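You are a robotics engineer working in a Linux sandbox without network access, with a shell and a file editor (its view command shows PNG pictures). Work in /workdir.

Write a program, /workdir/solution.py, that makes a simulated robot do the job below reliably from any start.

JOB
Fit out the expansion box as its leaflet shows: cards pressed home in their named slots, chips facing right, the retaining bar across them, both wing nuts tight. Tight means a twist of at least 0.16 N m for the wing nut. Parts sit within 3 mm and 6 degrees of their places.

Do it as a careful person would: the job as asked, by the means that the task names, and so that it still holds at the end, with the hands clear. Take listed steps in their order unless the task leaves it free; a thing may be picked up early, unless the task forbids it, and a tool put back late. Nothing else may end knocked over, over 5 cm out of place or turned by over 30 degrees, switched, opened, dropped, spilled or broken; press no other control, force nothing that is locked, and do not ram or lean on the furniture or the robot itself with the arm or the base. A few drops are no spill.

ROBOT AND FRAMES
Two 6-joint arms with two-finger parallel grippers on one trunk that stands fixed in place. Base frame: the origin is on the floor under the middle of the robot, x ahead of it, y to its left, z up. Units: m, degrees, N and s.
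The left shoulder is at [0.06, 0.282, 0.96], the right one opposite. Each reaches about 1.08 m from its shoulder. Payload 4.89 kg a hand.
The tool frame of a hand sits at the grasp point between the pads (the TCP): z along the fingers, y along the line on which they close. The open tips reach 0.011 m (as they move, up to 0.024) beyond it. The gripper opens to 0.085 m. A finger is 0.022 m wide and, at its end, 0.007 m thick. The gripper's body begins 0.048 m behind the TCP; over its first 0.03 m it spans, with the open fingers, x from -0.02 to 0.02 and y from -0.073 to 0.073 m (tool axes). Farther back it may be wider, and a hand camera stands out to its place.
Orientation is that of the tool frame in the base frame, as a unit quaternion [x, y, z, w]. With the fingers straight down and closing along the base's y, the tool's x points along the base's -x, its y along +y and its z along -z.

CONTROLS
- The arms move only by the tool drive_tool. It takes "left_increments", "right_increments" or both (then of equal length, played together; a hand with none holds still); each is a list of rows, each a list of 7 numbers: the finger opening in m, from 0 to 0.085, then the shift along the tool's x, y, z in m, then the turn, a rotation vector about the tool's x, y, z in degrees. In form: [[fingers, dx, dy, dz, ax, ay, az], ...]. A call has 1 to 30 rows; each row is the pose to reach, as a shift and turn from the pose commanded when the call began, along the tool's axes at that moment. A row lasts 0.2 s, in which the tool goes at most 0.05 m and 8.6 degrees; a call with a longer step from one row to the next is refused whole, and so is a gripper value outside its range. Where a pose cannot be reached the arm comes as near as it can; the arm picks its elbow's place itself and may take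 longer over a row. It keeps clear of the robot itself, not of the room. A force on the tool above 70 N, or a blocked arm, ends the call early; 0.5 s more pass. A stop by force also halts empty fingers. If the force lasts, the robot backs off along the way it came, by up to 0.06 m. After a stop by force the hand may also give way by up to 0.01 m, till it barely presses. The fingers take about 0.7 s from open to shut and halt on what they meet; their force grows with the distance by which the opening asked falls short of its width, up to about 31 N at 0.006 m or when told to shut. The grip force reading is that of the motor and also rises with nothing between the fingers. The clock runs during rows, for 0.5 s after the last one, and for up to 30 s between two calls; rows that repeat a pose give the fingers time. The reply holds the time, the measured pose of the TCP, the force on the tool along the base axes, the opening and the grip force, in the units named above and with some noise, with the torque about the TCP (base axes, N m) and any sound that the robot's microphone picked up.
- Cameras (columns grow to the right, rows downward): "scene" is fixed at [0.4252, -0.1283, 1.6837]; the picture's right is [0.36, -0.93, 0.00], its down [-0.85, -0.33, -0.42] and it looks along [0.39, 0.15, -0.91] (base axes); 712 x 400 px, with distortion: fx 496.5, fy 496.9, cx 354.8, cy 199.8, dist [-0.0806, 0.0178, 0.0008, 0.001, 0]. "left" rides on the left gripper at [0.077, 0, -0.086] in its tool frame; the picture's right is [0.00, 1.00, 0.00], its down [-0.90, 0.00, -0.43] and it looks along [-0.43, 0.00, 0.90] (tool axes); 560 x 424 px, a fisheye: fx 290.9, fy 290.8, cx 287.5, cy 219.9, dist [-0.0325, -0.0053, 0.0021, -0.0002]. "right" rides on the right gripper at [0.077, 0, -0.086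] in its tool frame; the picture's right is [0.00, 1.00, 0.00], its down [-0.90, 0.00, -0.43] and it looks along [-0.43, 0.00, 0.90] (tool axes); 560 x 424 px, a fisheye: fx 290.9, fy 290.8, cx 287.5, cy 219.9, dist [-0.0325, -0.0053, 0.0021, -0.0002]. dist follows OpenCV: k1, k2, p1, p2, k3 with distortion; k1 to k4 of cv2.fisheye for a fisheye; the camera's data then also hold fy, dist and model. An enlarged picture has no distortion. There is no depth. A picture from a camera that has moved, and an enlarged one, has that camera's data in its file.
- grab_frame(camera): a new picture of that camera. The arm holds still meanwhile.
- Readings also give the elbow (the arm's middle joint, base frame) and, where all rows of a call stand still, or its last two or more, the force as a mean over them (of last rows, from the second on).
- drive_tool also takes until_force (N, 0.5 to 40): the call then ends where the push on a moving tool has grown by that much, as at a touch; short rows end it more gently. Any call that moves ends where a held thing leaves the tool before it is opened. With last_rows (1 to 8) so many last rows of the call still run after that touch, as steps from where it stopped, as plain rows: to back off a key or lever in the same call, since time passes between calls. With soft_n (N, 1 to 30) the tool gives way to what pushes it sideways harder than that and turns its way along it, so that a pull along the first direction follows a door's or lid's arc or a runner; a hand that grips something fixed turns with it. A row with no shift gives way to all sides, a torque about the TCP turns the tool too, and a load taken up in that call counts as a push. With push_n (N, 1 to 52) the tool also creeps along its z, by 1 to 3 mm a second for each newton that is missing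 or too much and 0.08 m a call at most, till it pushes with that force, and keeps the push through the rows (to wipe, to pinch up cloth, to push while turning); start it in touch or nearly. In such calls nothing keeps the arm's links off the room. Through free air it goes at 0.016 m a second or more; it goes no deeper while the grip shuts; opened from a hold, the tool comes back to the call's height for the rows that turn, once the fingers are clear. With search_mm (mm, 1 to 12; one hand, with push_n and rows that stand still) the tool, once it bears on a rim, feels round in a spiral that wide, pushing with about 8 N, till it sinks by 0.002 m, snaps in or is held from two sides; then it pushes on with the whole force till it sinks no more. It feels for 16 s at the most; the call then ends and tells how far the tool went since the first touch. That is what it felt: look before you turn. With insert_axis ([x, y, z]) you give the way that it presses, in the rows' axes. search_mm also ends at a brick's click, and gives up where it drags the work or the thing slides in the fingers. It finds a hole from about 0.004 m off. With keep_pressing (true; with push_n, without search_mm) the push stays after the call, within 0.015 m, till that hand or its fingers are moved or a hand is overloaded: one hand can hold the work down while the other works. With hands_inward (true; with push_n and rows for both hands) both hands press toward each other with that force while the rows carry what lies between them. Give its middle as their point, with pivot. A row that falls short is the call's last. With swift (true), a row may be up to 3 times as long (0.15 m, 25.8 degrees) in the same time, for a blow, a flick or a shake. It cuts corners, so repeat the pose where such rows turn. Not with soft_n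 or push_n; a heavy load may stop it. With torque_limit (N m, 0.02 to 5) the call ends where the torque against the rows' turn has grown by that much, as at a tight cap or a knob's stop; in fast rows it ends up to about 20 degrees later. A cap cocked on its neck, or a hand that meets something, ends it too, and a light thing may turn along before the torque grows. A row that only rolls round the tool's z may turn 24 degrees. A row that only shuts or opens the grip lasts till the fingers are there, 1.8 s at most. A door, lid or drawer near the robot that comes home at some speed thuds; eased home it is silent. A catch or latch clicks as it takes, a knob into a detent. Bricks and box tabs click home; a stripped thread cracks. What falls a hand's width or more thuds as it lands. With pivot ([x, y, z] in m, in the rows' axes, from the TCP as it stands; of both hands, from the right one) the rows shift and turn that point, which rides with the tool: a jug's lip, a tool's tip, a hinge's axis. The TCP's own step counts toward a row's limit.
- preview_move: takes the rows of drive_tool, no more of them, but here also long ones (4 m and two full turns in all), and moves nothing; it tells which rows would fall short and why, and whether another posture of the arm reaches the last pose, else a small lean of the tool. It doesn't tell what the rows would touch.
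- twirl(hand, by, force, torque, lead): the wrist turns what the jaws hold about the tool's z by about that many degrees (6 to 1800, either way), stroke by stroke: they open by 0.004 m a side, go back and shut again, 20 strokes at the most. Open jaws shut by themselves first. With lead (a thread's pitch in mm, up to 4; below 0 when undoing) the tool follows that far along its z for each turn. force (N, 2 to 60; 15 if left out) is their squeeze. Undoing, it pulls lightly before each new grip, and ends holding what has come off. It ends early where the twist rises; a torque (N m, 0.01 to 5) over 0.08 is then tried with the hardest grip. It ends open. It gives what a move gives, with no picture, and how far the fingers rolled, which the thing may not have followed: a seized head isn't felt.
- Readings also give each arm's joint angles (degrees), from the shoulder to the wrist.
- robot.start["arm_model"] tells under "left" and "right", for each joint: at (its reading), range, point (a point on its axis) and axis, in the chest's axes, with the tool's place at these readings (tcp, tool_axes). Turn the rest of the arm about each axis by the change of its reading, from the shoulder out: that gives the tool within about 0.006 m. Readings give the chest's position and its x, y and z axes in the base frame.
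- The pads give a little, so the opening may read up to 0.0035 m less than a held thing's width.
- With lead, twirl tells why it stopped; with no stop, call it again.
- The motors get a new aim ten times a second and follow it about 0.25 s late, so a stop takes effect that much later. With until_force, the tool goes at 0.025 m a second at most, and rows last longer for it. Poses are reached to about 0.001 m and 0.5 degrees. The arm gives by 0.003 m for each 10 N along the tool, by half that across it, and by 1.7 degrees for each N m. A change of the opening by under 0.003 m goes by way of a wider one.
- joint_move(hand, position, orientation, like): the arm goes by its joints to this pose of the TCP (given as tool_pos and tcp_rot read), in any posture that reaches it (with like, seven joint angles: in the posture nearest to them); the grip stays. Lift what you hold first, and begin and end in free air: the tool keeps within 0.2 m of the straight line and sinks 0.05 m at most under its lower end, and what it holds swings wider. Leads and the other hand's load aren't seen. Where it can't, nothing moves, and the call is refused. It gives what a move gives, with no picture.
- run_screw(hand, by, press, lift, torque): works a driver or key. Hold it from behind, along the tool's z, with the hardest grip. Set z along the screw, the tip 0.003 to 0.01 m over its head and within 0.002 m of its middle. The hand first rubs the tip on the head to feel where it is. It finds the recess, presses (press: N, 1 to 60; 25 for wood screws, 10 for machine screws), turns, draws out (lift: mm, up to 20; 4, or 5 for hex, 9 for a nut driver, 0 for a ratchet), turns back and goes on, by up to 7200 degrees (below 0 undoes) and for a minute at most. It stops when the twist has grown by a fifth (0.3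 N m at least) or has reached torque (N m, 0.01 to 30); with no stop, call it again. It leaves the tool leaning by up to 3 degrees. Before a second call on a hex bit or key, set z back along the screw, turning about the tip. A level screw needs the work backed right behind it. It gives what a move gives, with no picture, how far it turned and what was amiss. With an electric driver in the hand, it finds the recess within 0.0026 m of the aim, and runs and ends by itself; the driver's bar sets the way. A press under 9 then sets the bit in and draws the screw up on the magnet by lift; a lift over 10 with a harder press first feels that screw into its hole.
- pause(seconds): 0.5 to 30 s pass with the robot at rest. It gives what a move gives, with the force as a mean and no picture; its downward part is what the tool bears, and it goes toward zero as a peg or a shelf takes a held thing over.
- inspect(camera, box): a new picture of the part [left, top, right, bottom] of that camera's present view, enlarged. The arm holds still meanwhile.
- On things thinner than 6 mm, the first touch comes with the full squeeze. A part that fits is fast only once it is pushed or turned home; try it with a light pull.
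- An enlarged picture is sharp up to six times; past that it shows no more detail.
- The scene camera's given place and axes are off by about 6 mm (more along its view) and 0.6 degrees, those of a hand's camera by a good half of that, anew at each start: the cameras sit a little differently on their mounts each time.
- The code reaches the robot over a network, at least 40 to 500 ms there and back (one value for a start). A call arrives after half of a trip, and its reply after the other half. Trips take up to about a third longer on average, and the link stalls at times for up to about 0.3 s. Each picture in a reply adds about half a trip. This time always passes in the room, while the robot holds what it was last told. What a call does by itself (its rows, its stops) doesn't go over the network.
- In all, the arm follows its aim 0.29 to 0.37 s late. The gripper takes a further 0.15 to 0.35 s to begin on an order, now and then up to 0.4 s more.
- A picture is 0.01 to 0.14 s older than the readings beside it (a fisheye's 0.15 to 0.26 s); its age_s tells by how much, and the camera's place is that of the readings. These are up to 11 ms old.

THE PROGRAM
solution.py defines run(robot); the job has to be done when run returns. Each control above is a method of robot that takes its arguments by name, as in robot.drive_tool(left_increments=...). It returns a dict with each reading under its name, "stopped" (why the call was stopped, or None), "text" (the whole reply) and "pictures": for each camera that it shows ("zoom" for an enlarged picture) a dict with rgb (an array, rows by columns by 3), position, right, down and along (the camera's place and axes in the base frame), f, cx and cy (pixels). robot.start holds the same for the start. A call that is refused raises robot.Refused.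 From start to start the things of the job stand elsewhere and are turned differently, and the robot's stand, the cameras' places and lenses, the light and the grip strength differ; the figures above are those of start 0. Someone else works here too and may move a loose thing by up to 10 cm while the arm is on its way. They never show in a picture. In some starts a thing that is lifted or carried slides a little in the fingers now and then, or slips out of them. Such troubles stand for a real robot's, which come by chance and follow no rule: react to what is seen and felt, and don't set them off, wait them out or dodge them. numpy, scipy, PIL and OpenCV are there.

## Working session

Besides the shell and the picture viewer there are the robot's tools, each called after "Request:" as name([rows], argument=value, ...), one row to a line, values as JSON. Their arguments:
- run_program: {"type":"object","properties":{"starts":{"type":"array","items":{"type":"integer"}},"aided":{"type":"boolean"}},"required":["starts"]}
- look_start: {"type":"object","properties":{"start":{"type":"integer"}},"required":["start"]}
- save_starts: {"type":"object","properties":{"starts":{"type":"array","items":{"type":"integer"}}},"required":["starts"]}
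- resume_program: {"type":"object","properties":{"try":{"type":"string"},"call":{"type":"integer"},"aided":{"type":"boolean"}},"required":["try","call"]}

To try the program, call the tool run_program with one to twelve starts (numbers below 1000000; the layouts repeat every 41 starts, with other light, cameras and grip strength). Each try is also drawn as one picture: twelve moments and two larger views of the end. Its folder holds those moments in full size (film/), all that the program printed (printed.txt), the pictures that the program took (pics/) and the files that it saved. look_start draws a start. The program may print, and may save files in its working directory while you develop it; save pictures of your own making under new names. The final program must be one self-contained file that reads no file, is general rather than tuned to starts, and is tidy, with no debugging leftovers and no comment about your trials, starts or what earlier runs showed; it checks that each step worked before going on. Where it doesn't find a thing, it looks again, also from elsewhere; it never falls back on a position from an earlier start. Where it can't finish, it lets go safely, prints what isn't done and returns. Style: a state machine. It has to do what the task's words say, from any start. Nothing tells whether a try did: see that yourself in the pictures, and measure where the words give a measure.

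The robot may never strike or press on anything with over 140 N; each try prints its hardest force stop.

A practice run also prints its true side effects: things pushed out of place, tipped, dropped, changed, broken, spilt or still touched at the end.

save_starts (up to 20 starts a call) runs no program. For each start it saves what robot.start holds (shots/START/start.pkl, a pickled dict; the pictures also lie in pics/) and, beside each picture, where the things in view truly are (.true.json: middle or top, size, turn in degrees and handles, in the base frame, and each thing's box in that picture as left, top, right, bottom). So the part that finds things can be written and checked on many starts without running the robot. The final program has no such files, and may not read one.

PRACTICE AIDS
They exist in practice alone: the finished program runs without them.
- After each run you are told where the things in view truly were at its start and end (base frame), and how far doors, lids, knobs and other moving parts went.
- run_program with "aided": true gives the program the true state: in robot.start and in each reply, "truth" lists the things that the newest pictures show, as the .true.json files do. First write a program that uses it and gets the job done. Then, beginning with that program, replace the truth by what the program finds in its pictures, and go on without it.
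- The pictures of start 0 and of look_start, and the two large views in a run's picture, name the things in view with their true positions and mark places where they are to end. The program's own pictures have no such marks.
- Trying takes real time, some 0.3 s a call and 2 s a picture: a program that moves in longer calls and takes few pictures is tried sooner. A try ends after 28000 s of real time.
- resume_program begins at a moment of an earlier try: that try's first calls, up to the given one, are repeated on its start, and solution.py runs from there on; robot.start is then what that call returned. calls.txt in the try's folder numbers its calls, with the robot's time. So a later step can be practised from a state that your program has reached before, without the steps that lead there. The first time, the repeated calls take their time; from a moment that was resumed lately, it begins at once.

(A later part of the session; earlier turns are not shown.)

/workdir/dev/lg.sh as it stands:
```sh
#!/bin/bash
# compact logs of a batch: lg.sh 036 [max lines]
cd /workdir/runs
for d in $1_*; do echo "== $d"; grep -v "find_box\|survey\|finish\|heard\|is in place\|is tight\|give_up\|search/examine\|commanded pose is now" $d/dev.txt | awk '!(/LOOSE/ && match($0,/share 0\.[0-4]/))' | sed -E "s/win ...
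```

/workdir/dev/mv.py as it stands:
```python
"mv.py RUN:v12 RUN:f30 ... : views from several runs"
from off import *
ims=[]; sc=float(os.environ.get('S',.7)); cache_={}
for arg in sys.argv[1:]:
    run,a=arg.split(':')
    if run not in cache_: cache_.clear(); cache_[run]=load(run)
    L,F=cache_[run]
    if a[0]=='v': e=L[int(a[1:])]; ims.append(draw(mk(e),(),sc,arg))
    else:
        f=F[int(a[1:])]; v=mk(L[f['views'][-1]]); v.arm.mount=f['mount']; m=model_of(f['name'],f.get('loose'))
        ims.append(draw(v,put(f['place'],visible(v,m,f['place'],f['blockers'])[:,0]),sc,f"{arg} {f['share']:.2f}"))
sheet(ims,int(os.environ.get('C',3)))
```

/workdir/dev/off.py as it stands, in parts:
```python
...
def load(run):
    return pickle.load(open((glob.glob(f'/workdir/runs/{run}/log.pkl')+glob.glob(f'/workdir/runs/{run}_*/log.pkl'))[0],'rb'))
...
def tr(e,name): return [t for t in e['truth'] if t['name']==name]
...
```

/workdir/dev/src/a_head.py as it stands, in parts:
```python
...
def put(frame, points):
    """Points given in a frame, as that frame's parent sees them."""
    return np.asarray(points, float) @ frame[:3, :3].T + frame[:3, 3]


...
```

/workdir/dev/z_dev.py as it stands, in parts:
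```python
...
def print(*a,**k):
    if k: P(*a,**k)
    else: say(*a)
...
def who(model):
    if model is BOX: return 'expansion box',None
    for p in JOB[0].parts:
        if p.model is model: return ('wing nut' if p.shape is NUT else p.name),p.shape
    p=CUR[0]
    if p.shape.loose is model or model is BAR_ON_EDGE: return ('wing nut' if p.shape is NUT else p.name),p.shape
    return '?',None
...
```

```bash
cd /workdir/dev; ./lg.sh 043 200 | grep -v "card\|measure_held\| bar \|LOOSE.*share 0.[56]" | awk '{k=$0; sub(/^[0-9]+s /,"",k); if(k!=p) print; p=k}' | cut -c1-130
```

```text
== 043_start106
281s meeting [865.0 10.1 994.0] tilt 45 mk w4 at [ -0.0 -33.0 -55.5] lean 90 cost 0.29 gap 18 4s
317s meeting [855.5 3.8 980.5] tilt 61 firm w12 at [ 0.0 10.6 -30.7] lean 25 cost 0.00 gap 18 2s
718s T carry DROPPED at [-333.0 -138.3 150.4]
736s LOOSE fit105 v108-110 nut share 0.96 err [-0.9 -0.3 0.4] yaw -0.3 tilt 0.3/0 10s
770s T carry DROPPED at [-297.4 -111.5 150.4]
787s LOOSE fit116 v113-115 nut share 0.93 err [-0.0 -0.4 -0.3] yaw -0.6 tilt 0.3/0 11s
818s T carry DROPPED at [-269.4 -88.2 150.2]
834s LOOSE fit127 v118-120 nut share 0.95 err [-0.5 -0.3 0.0] yaw -0.1 tilt 121.6/122 10s
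834s grasp left nut left mk w33 at [ 0.0 -2.0 5.0] lean 82 cost 0.90 world lean 40 0s
864s put_down left nut left
865s spot [821.5 199.4 744.6] tilt 34 lean 48 8s
904s LOOSE fit139 v124-126 nut share 0.94 err [-0.5 -0.6 -0.1] yaw -0.3 tilt 0.0/0 9s
== 043_start109
705s grasp right nut left firm w33 at [-0.0 -6.6 6.6] lean 35 cost 0.00 world lean 35 5s
748s T carry DROPPED at [-44.1 -0.5 124.6]
== 043_start110
263s meeting [ 473.3 -397.7 993.4] tilt 48 mk w4 at [ -0.0 -33.0 -55.5] lean 90 cost 0.29 gap 18 1s
301s meeting [ 474.0 -396.7 994.1] tilt 45 firm w12 at [ 0.0 0.0 -33.0] lean 0 cost 0.00 gap 18 4s
== 043_start113
347s meeting [795.8 115.5 994.3] tilt 45 mk w4 at [ -0.0 -33.0 -55.5] lean 90 cost 0.29 gap 18 3s
380s meeting [795.0 119.7 995.5] tilt 37 firm w12 at [ -0.0 -6.5 -32.1] lean 15 cost 0.00 gap 18 2s
480s meeting [795.8 115.5 994.2] tilt 45 mk w4 at [ -0.0 -33.0 -55.5] lean 90 cost 0.29 gap 18 4s
513s meeting [794.7 121.2 995.5] tilt 35 firm w12 at [ -0.0 -8.6 -31.5] lean 20 cost 0.00 gap 18 2s
730s take False width 46.6/33.0 [-0.0 -0.0 0.1]
730s T pick the left nut was not gripped
748s LOOSE fit112 v106-108 nut share 0.97 err [-0.2 0.3 0.6] yaw 0.4 tilt 0.1/0 10s
== 043_start117
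602s meeting [824.0 118.5 985.4] tilt 50 mk w4 at [ -0.0 -33.0 -55.5] lean 90 cost 0.29 gap 18 1s
647s meeting [838.7 109.4 970.8] tilt 78 firm w12 at [ 0.0 5.2 -27.3] lean 15 cost 0.10 gap 18 3s
873s T carry DROPPED at [ 47.6 0.0 119.9]
== 043_start119
592s T carry DROPPED at [-252.4 85.9 140.9]
610s LOOSE fit82 v94-96 nut share 0.96 err [-0.5 -0.3 0.9] yaw -0.1 tilt 0.2/0 9s
644s T carry DROPPED at [-80.8 -0.1 124.4]
692s T carry DROPPED at [ 25.1 0.7 130.2]
732s fit95 v111 carry/carry/measure_box left expansion box share 0.08 moved [ 3.4 -0.2 -0.0] [0.0 0.0 0.7] err [ 4.5 198.5 -4.2] y
741s T carry the right nut slipped out of the left hand
820s fit112 v123 carry/carry/measure_box left expansion box share 0.06 moved [-5.9 8.3 -0.1] [ 0.0 0.0 -2.7] err [ -5.5 206.9 -5.3
826s fit113 v125 carry/carry/measure_box left expansion box share 0.31 moved [-0.3 0.4 -0.1] [0.0 0.0 0.1] err [ 0.4 -11.9 -32.3] 
826s fit114 v126 carry/carry/measure_box left expansion box share 0.20 moved [ 8.0 -3.9 0.0] [ 0.0 0.0 -1.3] err [ -3.7 -7.5 -32.2
830s T carry the right nut slipped out of the left hand
1136s NOT FOUND right nut [[0.77, 0.409, 0.748] 170.0 0
1460s SKIPPED right nut
1483s T carry DROPPED at [-308.1 23.6 141.5]
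1501s LOOSE fit361 v208-210 nut share 0.94 err [-0.2 -0.2 0.3] yaw -0.7 tilt 0.3/0 6s
1538s fit364 v213 carry/carry/measure_box left expansion box share 0.02 moved [ 12.2 -10.6 -0.0] [ 0.0 0.0 -3.2] err [ 9.5 36.1 -0
1546s T carry the box has moved
1555s fit367 v217 carry/carry/measure_box left expansion box share 0.62 moved [-0.0 0.6 -0.0] [ 0.0 0.0 -0.5] err [-3.4 11.3 -0.2]
1585s T try_thread the left nut did not take its thread
1595s T carry DROPPED at [-103.8 -0.3 127.8]
1602s fit371 v221 search/seen_in_box/measure_box left expansion box share 0.63 moved [12.9 -1.8 0.0] [0.0 0.0 1.1] err [-1.0 3.2 -
1602s fit372 v222 search/seen_in_box/measure left nut share 0.95 moved [ 2.3 -0.5 1.9] [ 0.4 0.4 -82.2] err [-0.0 0.5 2.0] yaw 0.0
1602s grasp left nut left firm w33 at [0.0 0.0 2.0] lean 0 cost 0.00 world lean 1 0s
1607s fit373 v223 pick/measure left nut share 0.98 moved [-0.2 -0.2 -0.1] [ 0.0 -0.0 0.1] err [0.1 0.7 1.9] yaw 0.1 tilt 0.5/0
== 043_start82
731s T carry DROPPED at [-254.5 -71.0 140.1]
754s LOOSE fit82 v94-96 nut share 0.96 err [ 0.1 -0.5 0.6] yaw 0.4 tilt 0.5/0 8s
== 043_start89
659s take False width 45.8/33.0 [-0.1 0.5 -0.0]
659s T pick the left nut was not gripped
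681s LOOSE fit82 v94-96 nut share 0.98 err [ 0.1 -0.3 0.1] yaw 0.4 tilt 0.0/0 8s
713s T carry DROPPED at [304.9 11.4 141.0]
733s LOOSE fit93 v99-101 nut share 0.94 err [0.1 0.2 1.1] yaw -0.2 tilt 0.4/0 10s
770s T carry DROPPED at [149.0 -1.6 139.5]
789s LOOSE fit104 v104-106 nut share 0.94 err [0.6 0.7 0.7] yaw -0.4 tilt 90.3/90 14s
789s grasp left nut left mk w33 at [-1.1 -4.2 19.8] lean 110 cost 2.82 world lean 20 0s
825s put_down left nut left
826s spot [690.4 229.6 746.0] tilt 61 lean 48 2s
860s LOOSE fit116 v110-112 nut share 0.93 err [ 0.4 -0.3 0.7] yaw 0.0 tilt 0.6/0 11s
898s T carry DROPPED at [149.2 -0.2 139.4]
918s LOOSE fit127 v115-117 nut share 0.90 err [0.5 0.0 0.5] yaw 0.2 tilt 1.7/0 10s
965s fit130 v120 carry/carry/measure_box left expansion box share 0.47 moved [ 0.1 -0.3 -0.2] [ 0.0 0.0 -0.0] err [ 0.2 0.4 -0.3] 
1015s T carry DROPPED at [231.8 -17.5 149.6]
1034s LOOSE fit142 v124-126 nut share 0.97 err [ 0.5 -0.1 0.0] yaw -0.1 tilt 1.4/0 9s
== 043_start95
646s NO GLIDE left nut
648s T carry DROPPED at [ -22.4 -304.8 140.1]
670s LOOSE fit78 v90-92 nut share 0.98 err [ 0.4 -0.7 0.1] yaw -0.5 tilt 0.9/0 8s
698s NO GLIDE left nut
== 043_start97
545s fit66 v86 pick/measure right nut share 0.07 moved [ 1.0 -2.6 0.0] [ 0.1 -0.0 1.6] err [ 35.4 -52.4 0.4] yaw -3.7 tilt 0.1/0
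545s T pick the left nut is not where it was
563s LOOSE fit76 v88-90 nut share 0.97 err [-0.5 -0.5 0.7] yaw -0.1 tilt 0.2/0 9s
588s NO GLIDE left nut
636s NO GLIDE right nut
646s T carry DROPPED at [104.0 0.1 123.5]
667s T try_thread the right nut did not take its thread
```

```bash
cd /workdir/dev; sed -n '/644s/,/741s/p' ../runs/043_start119/dev.txt | cut -c1-170; cat > t43.py <<'E'
from off import *
L,F=load('043_start119')
for n in range(98,114):
    e=L[n]; B=e['box']; print(n,e['clock'],e['tag'][-2:],(put(inv(B),e['tool'][:3,3])*1000).round(0),round(e['width']*1000,1),[((put(inv(B),t['centre'])*1000).round(0).tolist(),t['yaw'],t['tilt']) for t in tr(e,'wing nut')+tr(e,'expansion box')])
E
python t43.py; S=0.7 C=3 python mv.py 043_start119:v{105,106,108,109,110,111}
```

```text
644s c412 TROUBLE carry DROPPED at [-80.8  -0.1 124.4]
654s c421 fit85 v100 search/search/examine_nut left wing nut share 0.66 moved [ 0.3  0.1 -0.0] [0.0 0.0 0.2] err [ 24.1 -25.5  -5.9] yaw 15.6 tilt 0.0/0
657s c424 fit86 v101 search/search/examine_nut left wing nut share 0.97 moved [-0.1  0.0  0.1] [ 0.0  0.0 -0.3] err [ 2.1 -0.7 -5.8] yaw -0.2 tilt 0.0/0
692s c445 TROUBLE carry DROPPED at [ 25.1   0.7 130.2]
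702s c454 fit90 v106 search/search/examine_nut left wing nut share 0.67 moved [-0.4  0.0 -0.0] [ 0.0  0.0 -0.8] err [-8.0 -5.2 -4.9] yaw -36.7 tilt 0.0/0
706s c457 fit91 v107 search/search/examine_nut left wing nut share 0.94 moved [0.1 0.0 0.1] [ 0.0  0.0 -0.1] err [ 1.4 -0.6 -4.8] yaw -0.3 tilt 0.0/0
732s c475 fit95 v111 carry/carry/measure_box left expansion box share 0.08 moved [ 3.4 -0.2 -0.0] [0.0 0.0 0.7] err [  4.5 198.5  -4.2] yaw 1.8 tilt 0.0/3
741s c481 stopped: stopped in row 1 (left hand): the held thing left the tool; the commanded pose is now the measured one
98 [640.9, 411] ['measure', 'view'] [-150.    1.  167.] 32.6 [([-313.0, -19.0, 8.0], 170.0, 0), ([-150.0, 0.0, 148.0], 60.0, 1), ([-0.0, -9.0, 60.0], -91.0, 0)]
99 [650.7, 418] ['search', 'view'] [-90. -30. 266.] 85.4 [([-313.0, -19.0, 8.0], 170.0, 0), ([-103.0, -8.0, 127.0], -21.0, 0), ([1.0, -12.0, 60.0], -89.0, 0)]
100 [654.3, 421] ['examine_nut', 'view'] [-78.   8. 235.] 85.4 [([-313.0, -19.0, 8.0], 170.0, 0), ([-103.0, -8.0, 127.0], -21.0, 0), ([1.0, -12.0, 60.0], -89.0, 0)]
101 [657.4, 424] ['examine_nut', 'view'] [-108.    9.  236.] 85.4 [([-313.0, -19.0, 8.0], 170.0, 0), ([-103.0, -8.0, 127.0], -21.0, 0), ([1.0, -12.0, 60.0], -89.0, 0)]
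102 [660.8, 427] ['examine_nut', 'view'] [-167.   21.  236.] 85.4 [([-313.0, -19.0, 8.0], 170.0, 0), ([-103.0, -8.0, 127.0], -21.0, 0), ([1.0, -12.0, 60.0], -89.0, 0)]
103 [666.4, 430] ['measure', 'view'] [-104.   -6.  194.] 46.4 [([-313.0, -19.0, 8.0], 170.0, 0), ([-103.0, -8.0, 127.0], -21.0, 0), ([1.0, -12.0, 60.0], -89.0, 0)]
104 [687.7, 444] ['measure', 'view'] [-104.    1.  164.] 33.3 [([-313.0, -19.0, 8.0], 170.0, 0), ([-104.0, 1.0, 145.0], -122.0, 5), ([-7.0, -8.0, 69.0], -91.0, 5)]
105 [698.5, 451] ['search', 'view'] [ 11. -28. 261.] 85.1 [([-313.0, -19.0, 8.0], 170.0, 0), ([2.0, -6.0, 126.0], -153.0, 0), ([106.0, -12.0, 60.0], -89.0, 0)]
106 [702.3, 454] ['examine_nut', 'view'] [ 29.   7. 235.] 85.1 [([-313.0, -19.0, 8.0], 170.0, 0), ([2.0, -6.0, 126.0], -153.0, 0), ([106.0, -12.0, 60.0], -89.0, 0)]
107 [705.7, 457] ['examine_nut', 'view'] [ -1.   8. 236.] 85.1 [([-313.0, -19.0, 8.0], 170.0, 0), ([2.0, -6.0, 126.0], -153.0, 0), ([106.0, -12.0, 60.0], -89.0, 0)]
108 [709.2, 460] ['examine_nut', 'view'] [-58.  32. 236.] 85.1 [([-313.0, -19.0, 8.0], 170.0, 0), ([2.0, -6.0, 126.0], -153.0, 0), ([106.0, -12.0, 60.0], -89.0, 0)]
109 [713.7, 463] ['measure', 'view'] [  1.  -5. 193.] 46.1 [([-313.0, -19.0, 8.0], 170.0, 0), ([2.0, -6.0, 126.0], -153.0, 0), ([106.0, -12.0, 60.0], -89.0, 0)]
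110 [726.9, 472] ['measure', 'view'] [ -0.   1. 170.] 33.1 [([-313.0, -19.0, 8.0], 170.0, 0), ([-1.0, 1.0, 149.0], -120.0, 6), ([95.0, -9.0, 71.0], -92.0, 6)]
111 [732.0, 475] ['measure_box', 'view'] [100.  -1. 156.] 33.1 [([-313.0, -19.0, 8.0], 170.0, 0), ([101.0, -1.0, 136.0], -119.0, 3), ([202.0, -10.0, 64.0], -92.0, 3)]
112 [737.5, 479] ['measure_box', 'whole_view'] [  4.  -1. 206.] 0.0 [([-313.0, -19.0, 8.0], 170.0, 0), ([-28.0, -21.0, 127.0], -119.0, 0), ([76.0, -17.0, 60.0], -84.0, 0)]
113 [737.5, 480] ['measure_box', 'view'] [  4.  -1. 206.] 0.0 [([-313.0, -19.0, 8.0], 170.0, 0), ([-28.0, -21.0, 127.0], -119.0, 0), ([76.0, -17.0, 60.0], -84.0, 0)]
```

View /workdir/view/a.png

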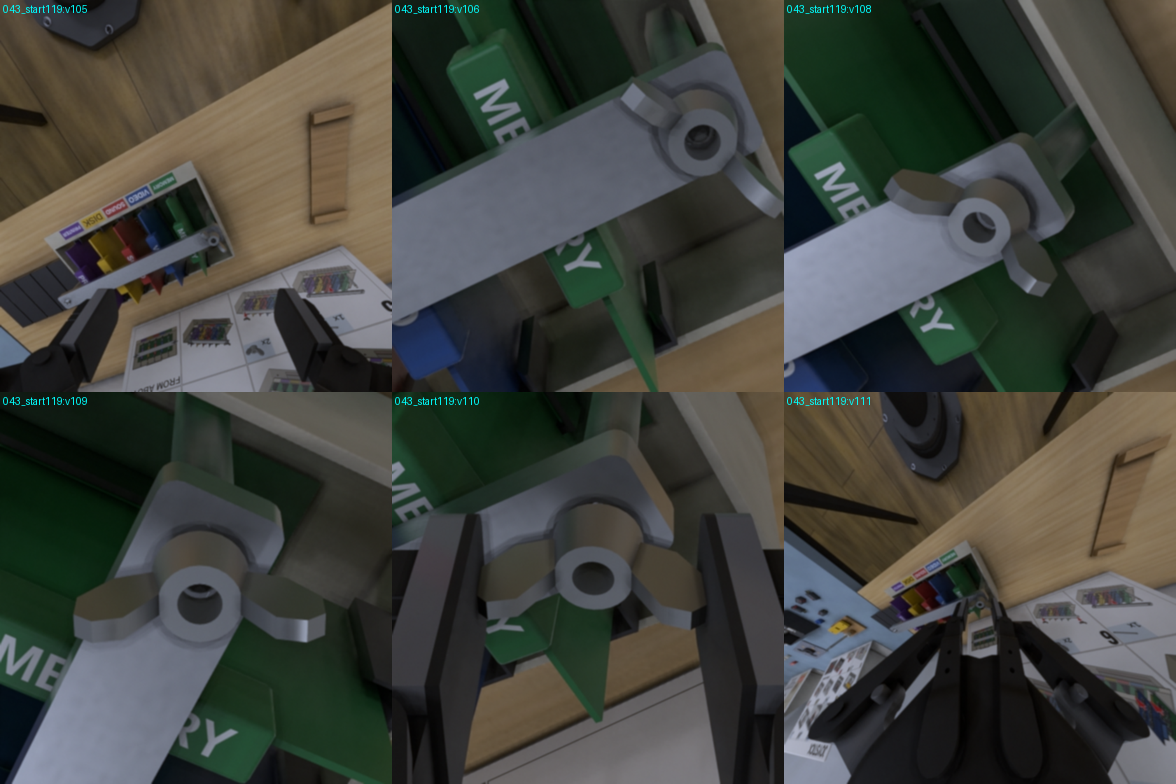

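```bash
cd /workdir/dev; wc -l src/*.py; cat src/a_head.py src/b_robot.py src/c_parts.py
```

```text
   179 src/a_head.py
    75 src/b_robot.py
   291 src/c_parts.py
   151 src/d_arm.py
   273 src/e_vision.py
   153 src/f_find.py
   123 src/f_loose.py
   114 src/g_moves.py
   278 src/h_looks.py
   236 src/i_plans.py
   422 src/j_job.py
  2295 total
"""Fits out the expansion box: five cards, the retaining bar, two wing nuts.

Poses are 4 x 4 matrices, in the base frame unless named otherwise; units are m, degrees and N.
A solid is a pair of corners (low, high) of a block in its owner's frame.
"""
import itertools
from dataclasses import dataclass, field, replace
from functools import cache, cached_property
from operator import attrgetter, itemgetter

import cv2
import numpy as np
from numpy.linalg import inv, norm
from scipy.spatial.transform import Rotation

UP = np.array([0.0, 0.0, 1.0])
NO_POINTS = np.zeros((0, 3))
RANK = itemgetter(0)        # options are compared by their first entry


# ---------------------------------------------------------------------------------------- poses

def pose(position=(0, 0, 0), turn=(0, 0, 0)):
    """A pose from a position and a rotation vector."""
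    result = np.eye(4)
    result[:3, :3] = cv2.Rodrigues(np.radians(np.array(turn, float)))[0]
    result[:3, 3] = position
    return result


def level(position, yaw):
    return pose(position, UP * yaw)


def put(frame, points):
    """Points given in a frame, as that frame's parent sees them."""
    return np.asarray(points, float) @ frame[:3, :3].T + frame[:3, 3]


def shifted(frame, shift):
    return pose(shift) @ frame


def turned(frame, point, turn):
    """A pose turned about a point of the base frame."""
    return pose(point, turn) @ pose(-np.asarray(point)) @ frame


def turn_of(frame):
    return Rotation.from_matrix(frame[:3, :3]).as_rotvec(degrees=True)


def tilt(frame):
    """How far a pose's z is from straight up."""
    return np.degrees(np.arccos(np.clip(frame[2, 2], -1, 1)))


def heading(vector):
    return np.degrees(np.arctan2(vector[1], vector[0]))


def direction(yaw):
    return np.array([np.cos(np.radians(yaw)), np.sin(np.radians(yaw)), 0.0])


def between(first, last, share):
    """The pose so far along the straight way from one pose to another."""
    result = first @ pose(turn=share * turn_of(inv(first) @ last))
    result[:3, 3] += share * (last[:3, 3] - first[:3, 3])
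    return result


def tool_pose(point, yaw, lean=0.0, depth=0.0):
    """The tool with its fingers down and its camera facing along yaw. A lean tips the fingers
    that way too. The point lies on the tool's axis, depth beyond the TCP."""
    return level(point, yaw) @ pose(turn=(0, 180 - lean, 0)) @ pose((0, 0, -depth))


# --------------------------------------------------------------------------------------- solids

def block(x, y, z):
    """A solid from three spans; a single number stands for a span of that much each way."""
    return np.array([(-s, s) if np.isscalar(s) else sorted(s) for s in (x, y, z)], float).T


def corners(solids):
    return np.array([c for solid in solids for c in itertools.product(*solid.T)])


def shell(solids, spacing=0.008):
    """Points spread over the faces of solids."""
    points = []
    for low, high in solids:
        steps = [np.linspace(a, b, int((b - a) / spacing) + 2) for a, b in zip(low, high)]
        grid = np.stack(np.meshgrid(*steps), -1).reshape(-1, 3)
        points.append(grid[((grid == low) | (grid == high)).any(1)])
    return np.concatenate(points)


def distance(points, solids, most):
    """The least distance from points to solids, up to a most; below 0 where one lies inside."""
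    points = np.ascontiguousarray(points.T)
    for low, high in solids:
        out = np.maximum(low[:, None] - points, points - high[:, None])
        out = out[:, out.max(0) < most]
        most = (norm(np.maximum(out, 0), axis=0) + np.minimum(out.max(0), 0)).min(initial=most)
    return most


def gap_to(things, points, most):
    """The same for things, each a pose with its solids."""
    return min((distance(put(inv(frame), points), solids, most) for frame, solids in things), default=most)


def entry(eye, rays, solids):
    """How many times its length each ray must be drawn out from the eye to meet a solid."""
    solids = np.asarray(solids)
    a, b = ((solids[:, k] - eye) / (rays[:, None] + 1e-12) for k in (0, 1))
    enter, leave = np.minimum(a, b).max(2), np.maximum(a, b).min(2)
    return np.where((enter < leave) & (enter > 0), enter, np.inf).min(1)


def hidden(eye, points, solids):
    """Which points have a solid between them and the eye."""
    return entry(eye, points - eye, solids) < 1 - 0.0015 / norm(points - eye, axis=1)


def filling(solids, spacing):
    """Grains that fill solids. A grain is two vectors: its place and its areas as seen along x, y and z."""
    grains = []
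    for low, high in solids:
        size = high - low
        cells = list(itertools.product(*[(np.arange(count) + 0.5) / count for count in np.ceil(size / spacing)]))
        grains += [(low + size * cell, size.prod() / size / len(cells)) for cell in cells]
    return np.array(grains)


def rectangle(x, y):
    (x0, y0, _), (x1, y1, _) = block(x, y, 0)
    return [(x0, y0), (x1, y0), (x1, y1), (x0, y1)]


def circle(radius, x=0.0, count=16):
    """A counter-clockwise outline whose sides touch a circle."""
    reach = radius / np.cos(np.pi / count)
    return [(reach * direction(yaw))[:2] + (x, 0) for yaw in np.arange(count) * 360 / count]


def prism(outline, top, bottom=None, spacing=0.004, frame=np.eye(4)):
    """Edge samples of an outline (counter-clockwise; clockwise for a hole) drawn out along z.
    A sample is four vectors: its place, its direction and the normals of the two faces that meet there."""
    def line(first, last, *faces):
        count = max(1, round(norm(last - first) / spacing))
        return [(first + (last - first) * (k + 0.5) / count, (last - first) / norm(last - first), *faces)
                for k in range(count)]

    points = np.c_[outline, np.zeros(len(outline))]
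    sides = np.cross(np.roll(points, -1, 0) - points, UP)
    sides /= norm(sides, axis=1, keepdims=True)
    samples = []
    for first, last, side, earlier in zip(points, np.roll(points, -1, 0), sides, np.roll(sides, 1, 0)):
        samples += line(first + top * UP, last + top * UP, UP, UP if bottom is None else side)
        if bottom is not None:
            samples += line(first + bottom * UP, last + bottom * UP, -UP, side)
            if top - bottom > spacing and side @ earlier < 0.5:
                samples += line(first + bottom * UP, first + top * UP, side, earlier)
    samples = np.array(samples) @ frame[:3, :3].T
    samples[:, 0] += frame[:3, 3]
    return samples


def stressed(edges, axis, weight):
    """Edge samples in which those that run along an axis count so many times."""
    return np.repeat(edges, np.where(np.abs(edges[:, 1, axis]) > 0.9, weight, 1), axis=0)


def patch(colour, xs, ys, z):
    """Spots of a colour on a grid. A spot is two vectors: its place and its colour."""
    return np.array([((x, y, z), colour) for x in xs for y in ys], float)


# ------------------------------------------------------------------------------------ the robot

SIDES = {"left": 1, "right": -1}
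SHOULDER = np.array([0.06, -0.42, 0.96])     # on the right arm's first axis; the left mirrors it
UPPER_ARM, FOREARM = 0.425, 0.392
WRIST_ASIDE, WRIST_AHEAD, WRIST_TO_TCP = 0.134, 0.1, 0.242
LINK_RADIUS = 0.055
ROLL_RANGE = 172.0
CAMERA_MOUNT = pose((0.077, 0, -0.087), (0, -25.5, 0)) @ pose(turn=(0, 0, 90))
WIDE_OPEN = 0.085


@dataclass
class Posture:
    slack: float            # reach left over; below 0 the pose is out of reach
    folded: bool            # the elbow is bent too far, or leans back toward the trunk
    cramped: bool           # the wrist is nearly straight, or wrist or hand is close to the other arm's shoulder
    swing: float            # heading of the arm's plane
    roll: float             # the last joint, counted about the tool's z
    links: np.ndarray       # points along the wrist and the forearm


def posture(side, tool):
    """How an arm stands for a pose of its tool, elbow up."""
    mirror = np.array([1.0, -side, 1.0])
    x, z = tool[:3, 0] * mirror, tool[:3, 2] * mirror
    wrist = tool[:3, 3] * mirror - WRIST_TO_TCP * z - SHOULDER
    radius = max(norm(wrist[:2]), WRIST_ASIDE)
    swing = heading(wrist) - np.degrees(np.arcsin(WRIST_ASIDE / radius))
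    ahead, aside = direction(swing), direction(swing + 90)
    link = np.cross(z, aside)
    straightness = norm(link)
    link /= straightness
    bend = wrist - WRIST_AHEAD * link
    end = bend - WRIST_ASIDE * aside
    span = norm(end)
    lift = np.arctan2(end[2], end @ ahead) + np.arccos(np.clip(
        (span ** 2 + UPPER_ARM ** 2 - FOREARM ** 2) / (2 * span * UPPER_ARM), -1, 1))
    elbow = UPPER_ARM * (np.cos(lift) * ahead + np.sin(lift) * UP)
    links = np.vstack([np.linspace(wrist + 0.06 * z, wrist, 2), np.linspace(wrist, bend, 3)[1:],
                       np.linspace(bend, end, 3)[1:], np.linspace(end, elbow, 7)[1:]])
    roll = np.degrees(np.arctan2(np.cross(x, link) @ z, -x @ link))
    others = np.vstack([links, wrist + WRIST_TO_TCP * z])[:, :2] + (0, 2 * SHOULDER[1])
    cramped = straightness < 0.4 or norm(others, axis=1).min() < 0.31
    return Posture(UPPER_ARM + FOREARM - span, span < 0.25 or lift > np.radians(122), cramped,
                   -side * swing, -side * roll, (links + SHOULDER) * mirror)


def tip_depth(opening):
    """How far the finger tips reach beyond the TCP."""
    return np.interp(opening, (0.025, 0.04, 0.055, 0.07, 0.085), (0.024, 0.0232, 0.021, 0.017, 0.011))


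def hand_solids(opening):
    return hand_shape(round(opening, 3))[0]


def hand_points(opening):
    return hand_shape(round(opening, 3))[1]


@cache
def hand_shape(opening):
    """The solids of a hand and points all over them, in the tool's frame."""
    half, tip, knuckles = opening / 2, tip_depth(opening), min(0.065 + 0.11 * opening, 0.073)
    solids = [block(0.039, 0.039, (-0.16, -0.075)), block(0.02, 0.045, (-0.08, -0.048)),
              block(0.0145, knuckles, (-0.09, -0.048)),
              block((0.03, 0.1), 0.024, (-0.118, -0.082)), block((-0.052, 0), 0.03, (-0.125, -0.083))]
    links = ((0.011, 0.007, 0), (0.0115, 0.0135, 0.005), (0.0195, 0.017, 0.04), (0.0145, 0.035, 0.044),
             (0.0145, 0.046, 0.06))       # half the width, the thickness, and how far behind the tip it begins
    solids += [block(width, (sign * half, sign * min(half + thickness, 0.075)), (-0.05, tip - back))
               for sign in (1, -1) for width, thickness, back in links]
    return np.array(solids), np.unique(shell(solids, 0.012), axis=0)


# ------------------------------------------------------------------------------------ the parts
# Box: origin on the table under the tub's middle, slots along x, labels on the -y side.
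# Card: origin on top of the handle, chips toward +x. Bar: origin on its top, length along x.
# Nut: origin under the hub, wings along x.

TABLE_HEIGHT = 0.74          # a first guess; it is measured on the box
# Colours are shares of red, green and blue, less a third each, with the box's cream as white.
COLOURS = {"memory": (-0.115, 0.125, -0.01), "video": (-0.145, -0.04, 0.185), "sound": (0.24, -0.12, -0.12),
           "disk": (0.15, 0.065, -0.215), "printer": (-0.03, -0.13, 0.16)}    # in the order of slots and steps
GREEN, STEEL, WOOD = COLOURS["memory"], (-0.022, -0.002, 0.024), (0.07, 0.007, -0.077)
SLOT_X = {name: 0.036 * (index - 2) for index, name in enumerate(COLOURS)}
POST_X = (-0.104, 0.104)
MAIN_BOARD, RIM, GUIDE_TOP, STUD_TOP = 0.0117, 0.062, 0.066, 0.119
LABEL_Y = (-0.07854, -0.06466)
CARD_HOME, CARD_IN_HOLDER, CARD_HEIGHT, BOARD_HEIGHT = 0.104, 0.091, 0.086, 0.077
BAR_HOME, BAR_ON_REST, BAR_THICKNESS = 0.113, 0.023, 0.008
HUB_HEIGHT, HUB_WIDTH, WING_HEIGHT, WING_SPAN = 0.009, 0.013, 0.017, 0.033

BOX_SOLIDS = np.array(
    [block(0.115, (-0.08, -0.06), (0, RIM)), block(0.115, (0.06, 0.0628), (0, RIM))]
    + [block((s * 0.112, s * 0.115), 0.06, (0, RIM)) for s in (1, -1)]
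    + [block((x - r, x + r), r, (0, top)) for x in POST_X
       for r, top in ((0.0055, 0.103), (0.003, STUD_TOP))]
    + [block((x - 0.005, x + 0.005), (s * 0.051, s * 0.06), (0, GUIDE_TOP))
       for x in SLOT_X.values() for s in (1, -1)])
TUB_SOLIDS = np.array([block(0.112, 0.06, (0, MAIN_BOARD))]
                      + [block((x - 0.005, x + 0.005), (-0.042, 0.022), (0, 0.025)) for x in SLOT_X.values()])
CARD_SOLIDS = np.array([block(0.006, 0.027, (-0.016, 0)), block(0.0008, 0.055, (-BOARD_HEIGHT, -0.008)),
                        block(0.0008, (-0.038, 0.018), (-CARD_HEIGHT, -BOARD_HEIGHT))])
BAR_SOLIDS = np.array([block(0.114, 0.01, (-BAR_THICKNESS, 0))])
NUT_SOLIDS = np.array([block(0.0045, 0.0045, (0, HUB_HEIGHT))]
                      + [block((s * 0.009, s * 0.015), 0.0015, (0.006, 0.015)) for s in (1, -1)])
HOLDER_SOLIDS = np.array([block(0.03, 0.045, (-CARD_IN_HOLDER, -0.067))])    # the stretch around one card
REST_SOLIDS = np.array([block(0.08, 0.025, (-BAR_ON_REST, -0.018))]
                       + [block((s * 0.062, s * 0.078), 0.025, (-0.018, -BAR_THICKNESS)) for s in (1, -1)])


@dataclass(eq=False)
class Model:
    """What a camera is to see of a thing."""
    solids: np.ndarray
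    edges: np.ndarray
    spots: np.ndarray
    trust: float            # the share of its edges that a true fit bears out


NO_SPOTS = np.zeros((0, 2, 3))
BOX = Model(
    BOX_SOLIDS,
    np.concatenate([prism(rectangle((x - 0.01644, x + 0.01644), LABEL_Y), RIM) for x in SLOT_X.values()]
                   + [stressed(prism(outline, z, spacing=0.006), 1, 2) for outline, z in (
                       (rectangle(0.1149, (-0.08, 0.0628)), RIM), (rectangle(0.112, 0.06), RIM),
                       (rectangle(0.0921, 0.0361), MAIN_BOARD))]),
    np.concatenate([patch(0.7 * np.array(COLOURS[name]), x + np.linspace(-0.013, 0.013, 3), (-0.076, -0.067), RIM)
                    for name, x in SLOT_X.items()]
                   + [patch(GREEN, (-0.054, -0.018, 0.018, 0.054), (-0.015, 0.015), MAIN_BOARD)]),
    0.45)

CARD_EDGES = stressed(np.concatenate([prism(rectangle(0.0058, 0.0267), -0.0003, -0.0155),
                                      prism(rectangle(0.0008, 0.0551), -0.008, -BOARD_HEIGHT)]), 0, 5)
BAR_MODEL = Model(
    BAR_SOLIDS,
    np.concatenate([stressed(prism(rectangle(0.114, 0.01), 0, -0.0077, 0.005), 1, 2)]
                   + [prism(circle(0.00385, x)[::-1], 0) for x in POST_X]),
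    patch(STEEL, np.linspace(-0.094, 0.094, 9), (-0.006, 0.006), 0), 0.74)
WING = [(0.0063, 0.0018), (0.012, 0.004), (0.0165, 0.01), (0.0165, 0.015), (0.014, 0.017), (0.01, 0.016),
        (0.0053, 0.0087)]
NUT_MODEL = Model(
    NUT_SOLIDS,
    np.concatenate([prism(circle(0.00575), HUB_HEIGHT), prism(circle(0.00306), HUB_HEIGHT), prism(circle(0.007), 0)]
                   + [prism(WING, 0.0016, -0.0016, 0.0015, level((0, 0, 0), yaw) @ pose(turn=(90, 0, 0))) for yaw in (0, 180)]),
    NO_SPOTS, 0.8)


# Models for a part that may show any of its sides.
UPSIDE_DOWN = pose(turn=(0, 180, 0))
CARD_OUTLINE = [(-0.0551, -0.008), (-0.0551, -BOARD_HEIGHT), (-0.038, -BOARD_HEIGHT), (-0.038, -CARD_HEIGHT),
                (0.018, -CARD_HEIGHT), (0.018, -BOARD_HEIGHT), (0.0551, -BOARD_HEIGHT), (0.0551, -0.008)]
LOOSE_CARD = Model(
    CARD_SOLIDS,
    np.concatenate([prism(rectangle(0.0058, 0.0267), -0.0003, -0.0155, 0.002),
                    prism(CARD_OUTLINE, 0.0008, -0.0008, frame=level((0, 0, 0), 90) @ pose(turn=(90, 0, 0)))]),
    NO_SPOTS, 0.6)
LOOSE_BAR = Model(
    BAR_SOLIDS,
    np.concatenate([BAR_MODEL.edges] + [prism(circle(0.00385, x)[::-1], 0.0077, frame=UPSIDE_DOWN) for x in POST_X]),
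    NO_SPOTS, 0.56)
BAR_ON_EDGE = Model(         # its sides mirror the table, so that only the face on top is to be seen
    BAR_SOLIDS,
    stressed(prism(rectangle(0.114, 0.0042), 0.01, frame=pose((0, 0, -0.004), (-90, 0, 0))), 2, 3),
    np.array([((x, 0.01, -0.004), STEEL) for x in np.linspace(-0.108, 0.108, 19)]), 0.7)
LOOSE_NUT = Model(
    np.vstack([NUT_SOLIDS, [block(0.0064, 0.0028, (0, 0.001))]]),
    np.concatenate([NUT_MODEL.edges] + [prism(circle(radius), 0, frame=UPSIDE_DOWN) for radius in (0.007, 0.0035)]),
    NO_SPOTS, 0.77)


def card_model(colour):
    return Model(CARD_SOLIDS, CARD_EDGES, np.concatenate(
        [patch(colour, (-0.0045, 0.0045), np.linspace(-0.024, 0.024, 7), 0),
         patch(colour, (0,), (-0.05, -0.04, 0.04, 0.05), -0.008)]), 0.66)


@dataclass(eq=False)
class Grasp:
    tool: np.ndarray        # the tool's pose in the part's frame
    width: float            # of the part between the pads
    opening: float          # of the fingers as they come and go
    cost: float
    firm: bool = False      # it serves to set the part in, not just to take it up or to pass it on


def firm_grasps(point, yaw, most_lean, width, room, cost, sink=0.0, corner=0.0):
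    """Grasps from above, leaning either way and with the camera on either side. The finger tips pass
    the point by sink; where they lean, it lies by corner below their middle."""
    tools = [tool_pose(point, yaw, lean, tip_depth(width) - sink) @ pose((-corner * min(lean / 15, 1), 0, 0))
             for lean in range(0, most_lean + 1, 5)]
    return [Grasp(level((0, 0, 0), side) @ tool @ level((0, 0, 0), roll), width, width + room, cost, True)
            for tool in tools for side in (0, 180) for roll in (0, 180)]


def pinches(shape, face, width, room, cost):
    """Grasps from all round of two opposite faces, given as the flat solid midway between them.
    The more of them the pads cover, and the nearer to the part's middle, the less a grasp costs."""
    size = np.ptp(face, axis=0)
    frame = pose(face.mean(0), ((0, 0, 90), (0, 0, 0), (90, 0, 0))[size.argmin()])
    marks = shell([face], np.sort(size)[1] / 16)
    hand, whole = [*hand_solids(width + 0.003), *hand_solids(width + room)], np.sort(size)[1:].prod()
    found = []
    for turn in range(0, 360, 15):
        aim = frame @ pose(turn=(0, turn, 0))
        across, _, along = put(inv(aim), marks).T
        for offset in np.linspace(-1, 1, 7 if whole > 1e-4 else 3) * (across.max() + 0.0045):
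            under, least = np.abs(across - offset) < 0.01, min(4e-5, 0.4 * whole)
            for tip in along[under].min() + np.array([0.003, 0.0042, 0.006, 0.009, 0.014, 0.022, 0.032]):
                tool, covered = aim @ pose((offset, 0, tip - tip_depth(width))), under & (along < tip - 0.0005)
                area = whole * covered.mean()
                if area > least and distance(put(inv(tool), shape.skin), hand, 0.001) > 0.0008:
                    lever = norm(marks[covered].mean(0) - shape.middle)
                    price = cost + 4 * lever + 0.7 * max(1 - area / min(whole, 4e-4), 0)
                    found += [Grasp(tool @ level((0, 0, 0), roll), width, width + room, price) for roll in (0, 180)]
                    least = 1.35 * area
    return found


def askew(shape, grasp):
    """Grasps like this one with the hand tipped sideways, so that one finger reaches deeper."""
    for skew in (-27, -18, -9, 9, 18, 27) if grasp.width > 0.015 else (-12, 12):
        tip = np.array([0, -np.sign(skew) * grasp.width / 2, tip_depth(grasp.width)])
        tool = grasp.tool @ pose(tip, (skew, 0, 0)) @ pose(-tip)
        x, y, z = put(inv(tool), shape.skin).T
        y = y[(np.abs(x) < 0.011) & (z < tip[2]) & (np.abs(y) < grasp.opening / 2)]
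        if len(y):
            tool, narrower = tool @ pose((0, y.min() / 2 + y.max() / 2, 0)), max(grasp.width - np.ptp(y), 0)
            other = Grasp(tool, grasp.width - narrower, grasp.opening - narrower, grasp.cost + 0.5 + abs(skew) / 25)
            if narrower < 0.12 * grasp.width + 0.003 \
                    and distance(put(inv(tool), shape.skin), hand_solids(other.opening), 0.001) > 0.0008:
                yield other


def nut_pinches(place):
    """Grasps from all round of a nut that lies anyhow, with the finger tips right down on the ground.
    The best take the wing tips and come from the nut's top, for they let the hand stand it up."""
    for skew in sorted(range(-180, 180, 15), key=lambda skew: abs(np.sin(np.radians(skew)))):
        frame = level((0, 0, 0), heading(place[:3, 0]) + 90 + skew)
        x, y, z = put(inv(frame) @ place, NUT_MODEL.edges[:, 0]).T
        width, touch = np.ptp(y), x[y < y.min() + 0.001].mean() / 2 + x[y > y.max() - 0.001].mean() / 2
        for (sink, cost), lean in itertools.product(((0.0012, 0), (-0.0008, 0.5)), range(0, 41, 10)):
            corner = (touch - np.interp(lean, (0, 10, 40), (0.011, 0.004, 0.001)), y.min() + width / 2, z.min() - sink)
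            tool = inv(place) @ frame @ tool_pose(corner, 0, lean, tip_depth(width)) @ pose((-0.011, 0, 0))
            cost += max(112 - tilt(tool), 0) / 15 if skew % 180 == 0 else 4 + min(abs(skew % 90 - 90), skew % 90) / 45
            yield from (Grasp(tool @ level((0, 0, 0), roll), width, width + 0.009, cost) for roll in (0, 180))


CARD_GRASPS = [grasp for sink, cost in ((0.025, 0), (0.02, 0.1), (0.014, 0.3), (0.008, 0.6))
               for grasp in firm_grasps((0, 0, -0.008), 90, 30, 0.012, 0.01, cost, sink)]
BAR_GRASPS = [grasp for z, reach, cost in ((-0.013, 0.047, 0), (-0.006, 0.075, 0.7))
              for x in np.linspace(-reach, reach, 5)
              for grasp in firm_grasps((x, 0, z), 0, 30, 0.02, 0.016, cost + abs(x) * 5, 0, 0.008)]
NUT_GRASPS = [grasp for yaw, width, cost in ((90, WING_SPAN, 0), (0, HUB_WIDTH, 0.3), (20, HUB_WIDTH, 0.8),
                                            (-20, HUB_WIDTH, 0.8))
              for grasp in firm_grasps((0, 0, 0.002), yaw, 40, width, 0.013, cost, 0, 0.008)]
# A face that may be pinched comes with the part's width there, the room for the fingers, and a cost.
CARD_FACES = [(block(0, 0.027, (-0.016, 0)), 0.012, 0.012, 0),
              (block(0, 0.055, (-BOARD_HEIGHT, -0.008)), 0.0045, 0.018, 0.1),
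              (block(0, 0.055, (-BOARD_HEIGHT, -0.008)), 0.0045, 0.009, 0.6),
              (block(0.006, 0, (-0.016, 0)), 0.0534, 0.012, 0),
              (block(0.006, 0, (-0.016, 0)), 0.0534, 0.006, 0.7),
              (block(0.006, 0.027, (-0.008, -0.008)), 0.016, 0.012, 0.4),
              (block(0.006, 0.027, (-0.008, -0.008)), 0.016, 0.006, 1.1),
              (block(0.0008, (0.027, 0.055), (-0.0425, -0.0425)), 0.069, 0.009, 0.9),
              (block(0.0008, (-0.055, -0.038), (-0.0425, -0.0425)), 0.069, 0.009, 0.9),
              (block(0.0008, (0.018, 0.027), (-0.0385, -0.0385)), BOARD_HEIGHT, 0.008, 1.1),
              (block(0.0008, (-0.01, -0.01), (-CARD_HEIGHT, -BOARD_HEIGHT)), 0.056, 0.009, 0.9)]
BAR_FACES = [(block(0.105, 0, (-BAR_THICKNESS, 0)), 0.02, 0.016, 0),
             (block(0.105, 0.01, (-0.004, -0.004)), BAR_THICKNESS, 0.016, 0)]


@dataclass(eq=False)
class Shape:
    """What all parts of a kind share."""
    solids: np.ndarray
    loose: Model
    grasps: list            # with which it can be set in
    faces: list             # by which it can at least be taken up or passed on
    rest: float             # height of the origin over the table where the part is laid out
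    stand: np.ndarray       # solids of what it is laid out on
    lift: float             # how far it must rise there to be free
    entry: float            # how far over its place it first meets the box
    release: float          # how far over its place it is let go
    play: tuple             # how far it may shift and turn in the fingers
    turns: tuple            # the yaws in which it fits its place
    sweep: tuple = (0,)     # yaws that it passes through while it is set in

    @cached_property
    def points(self):
        return shell(self.solids, 0.015)

    @cached_property
    def skin(self):
        return shell(self.solids, 0.003)

    @cached_property
    def middle(self):
        return corners(self.solids).min(0) / 2 + corners(self.solids).max(0) / 2

    @cached_property
    def half(self):
        return np.ptp(corners(self.solids), axis=0) / 2

    @cached_property
    def radius(self):
        return norm(corners(self.solids) - self.middle, axis=1).max()

    @cached_property
    def makeshifts(self):
        square = [grasp for face in self.faces for grasp in pinches(self, *face)]
        return sorted(square + [other for grasp in square for other in askew(self, grasp)], key=attrgetter("cost"))

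    @cached_property
    def grains(self):
        return filling(self.solids, min(self.radius / 6, 0.0115))

    @cached_property
    def area(self):
        """The most that it shows of itself."""
        return self.grains[:, 1].sum(0).max()


CARD = Shape(CARD_SOLIDS, LOOSE_CARD, CARD_GRASPS, CARD_FACES, CARD_IN_HOLDER, HOLDER_SOLIDS, lift=0.092,
             entry=GUIDE_TOP + BOARD_HEIGHT - CARD_HOME, release=0, play=(0.0015, 0.004, 0.016, 5, 1, 1), turns=(0,))
BAR = Shape(BAR_SOLIDS, LOOSE_BAR, BAR_GRASPS, BAR_FACES, BAR_ON_REST, REST_SOLIDS, lift=0.03,
            entry=STUD_TOP + BAR_THICKNESS - BAR_HOME, release=0.006, play=(0.004, 0.0015, 0.012, 1.5, 6, 1),
            turns=(0, 180))
NUT = Shape(NUT_SOLIDS, LOOSE_NUT, NUT_GRASPS, [], 0, (), lift=0.03,
            entry=STUD_TOP - BAR_HOME, release=STUD_TOP - BAR_HOME, play=(0.0015, 0.003, 0.01, 10, 3, 3),
            turns=tuple(range(0, 360, 15)), sweep=(0, -45, -90))


@dataclass(eq=False)
class Part:
    name: str
    shape: Shape
    seat: np.ndarray            # its place, in the box's frame
    model: Model
    colour: tuple
    origin: np.ndarray = None   # where it was first seen
    pose: np.ndarray = None     # where it is; None while that is not known
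    lost: np.ndarray = None     # the point at which it went missing
    failed: list = field(default_factory=list)      # grasps that did not work, and makeshifts that were used
    shoved: list = field(default_factory=list)      # directions in which it was pushed
    misses: int = 0             # tries to set it in that did not work
    seated: bool = False
    done: bool = False

    def cost(self, grasp):
        """A grasp counts for less with each one like it that did not work."""
        return grasp.cost + 0.5 * sum(norm(turn_of(inv(grasp.tool) @ failed.tool)) < 20 for failed in self.failed)

    def go_missing(self, place):
        self.pose, self.lost, self.seated = None, put(place, self.shape.middle), False


def parts_in_order():
    return ([Part(f"{name} card", CARD, pose((SLOT_X[name], 0, CARD_HOME)), card_model(colour), colour)
             for name, colour in COLOURS.items()]
            + [Part("retaining bar", BAR, pose((0, 0, BAR_HOME)), BAR_MODEL, STEEL)]
            + [Part(f"{side} wing nut", NUT, pose((x, 0, BAR_HOME)), NUT_MODEL, STEEL)
               for side, x in zip(("left", "right"), POST_X)])
```

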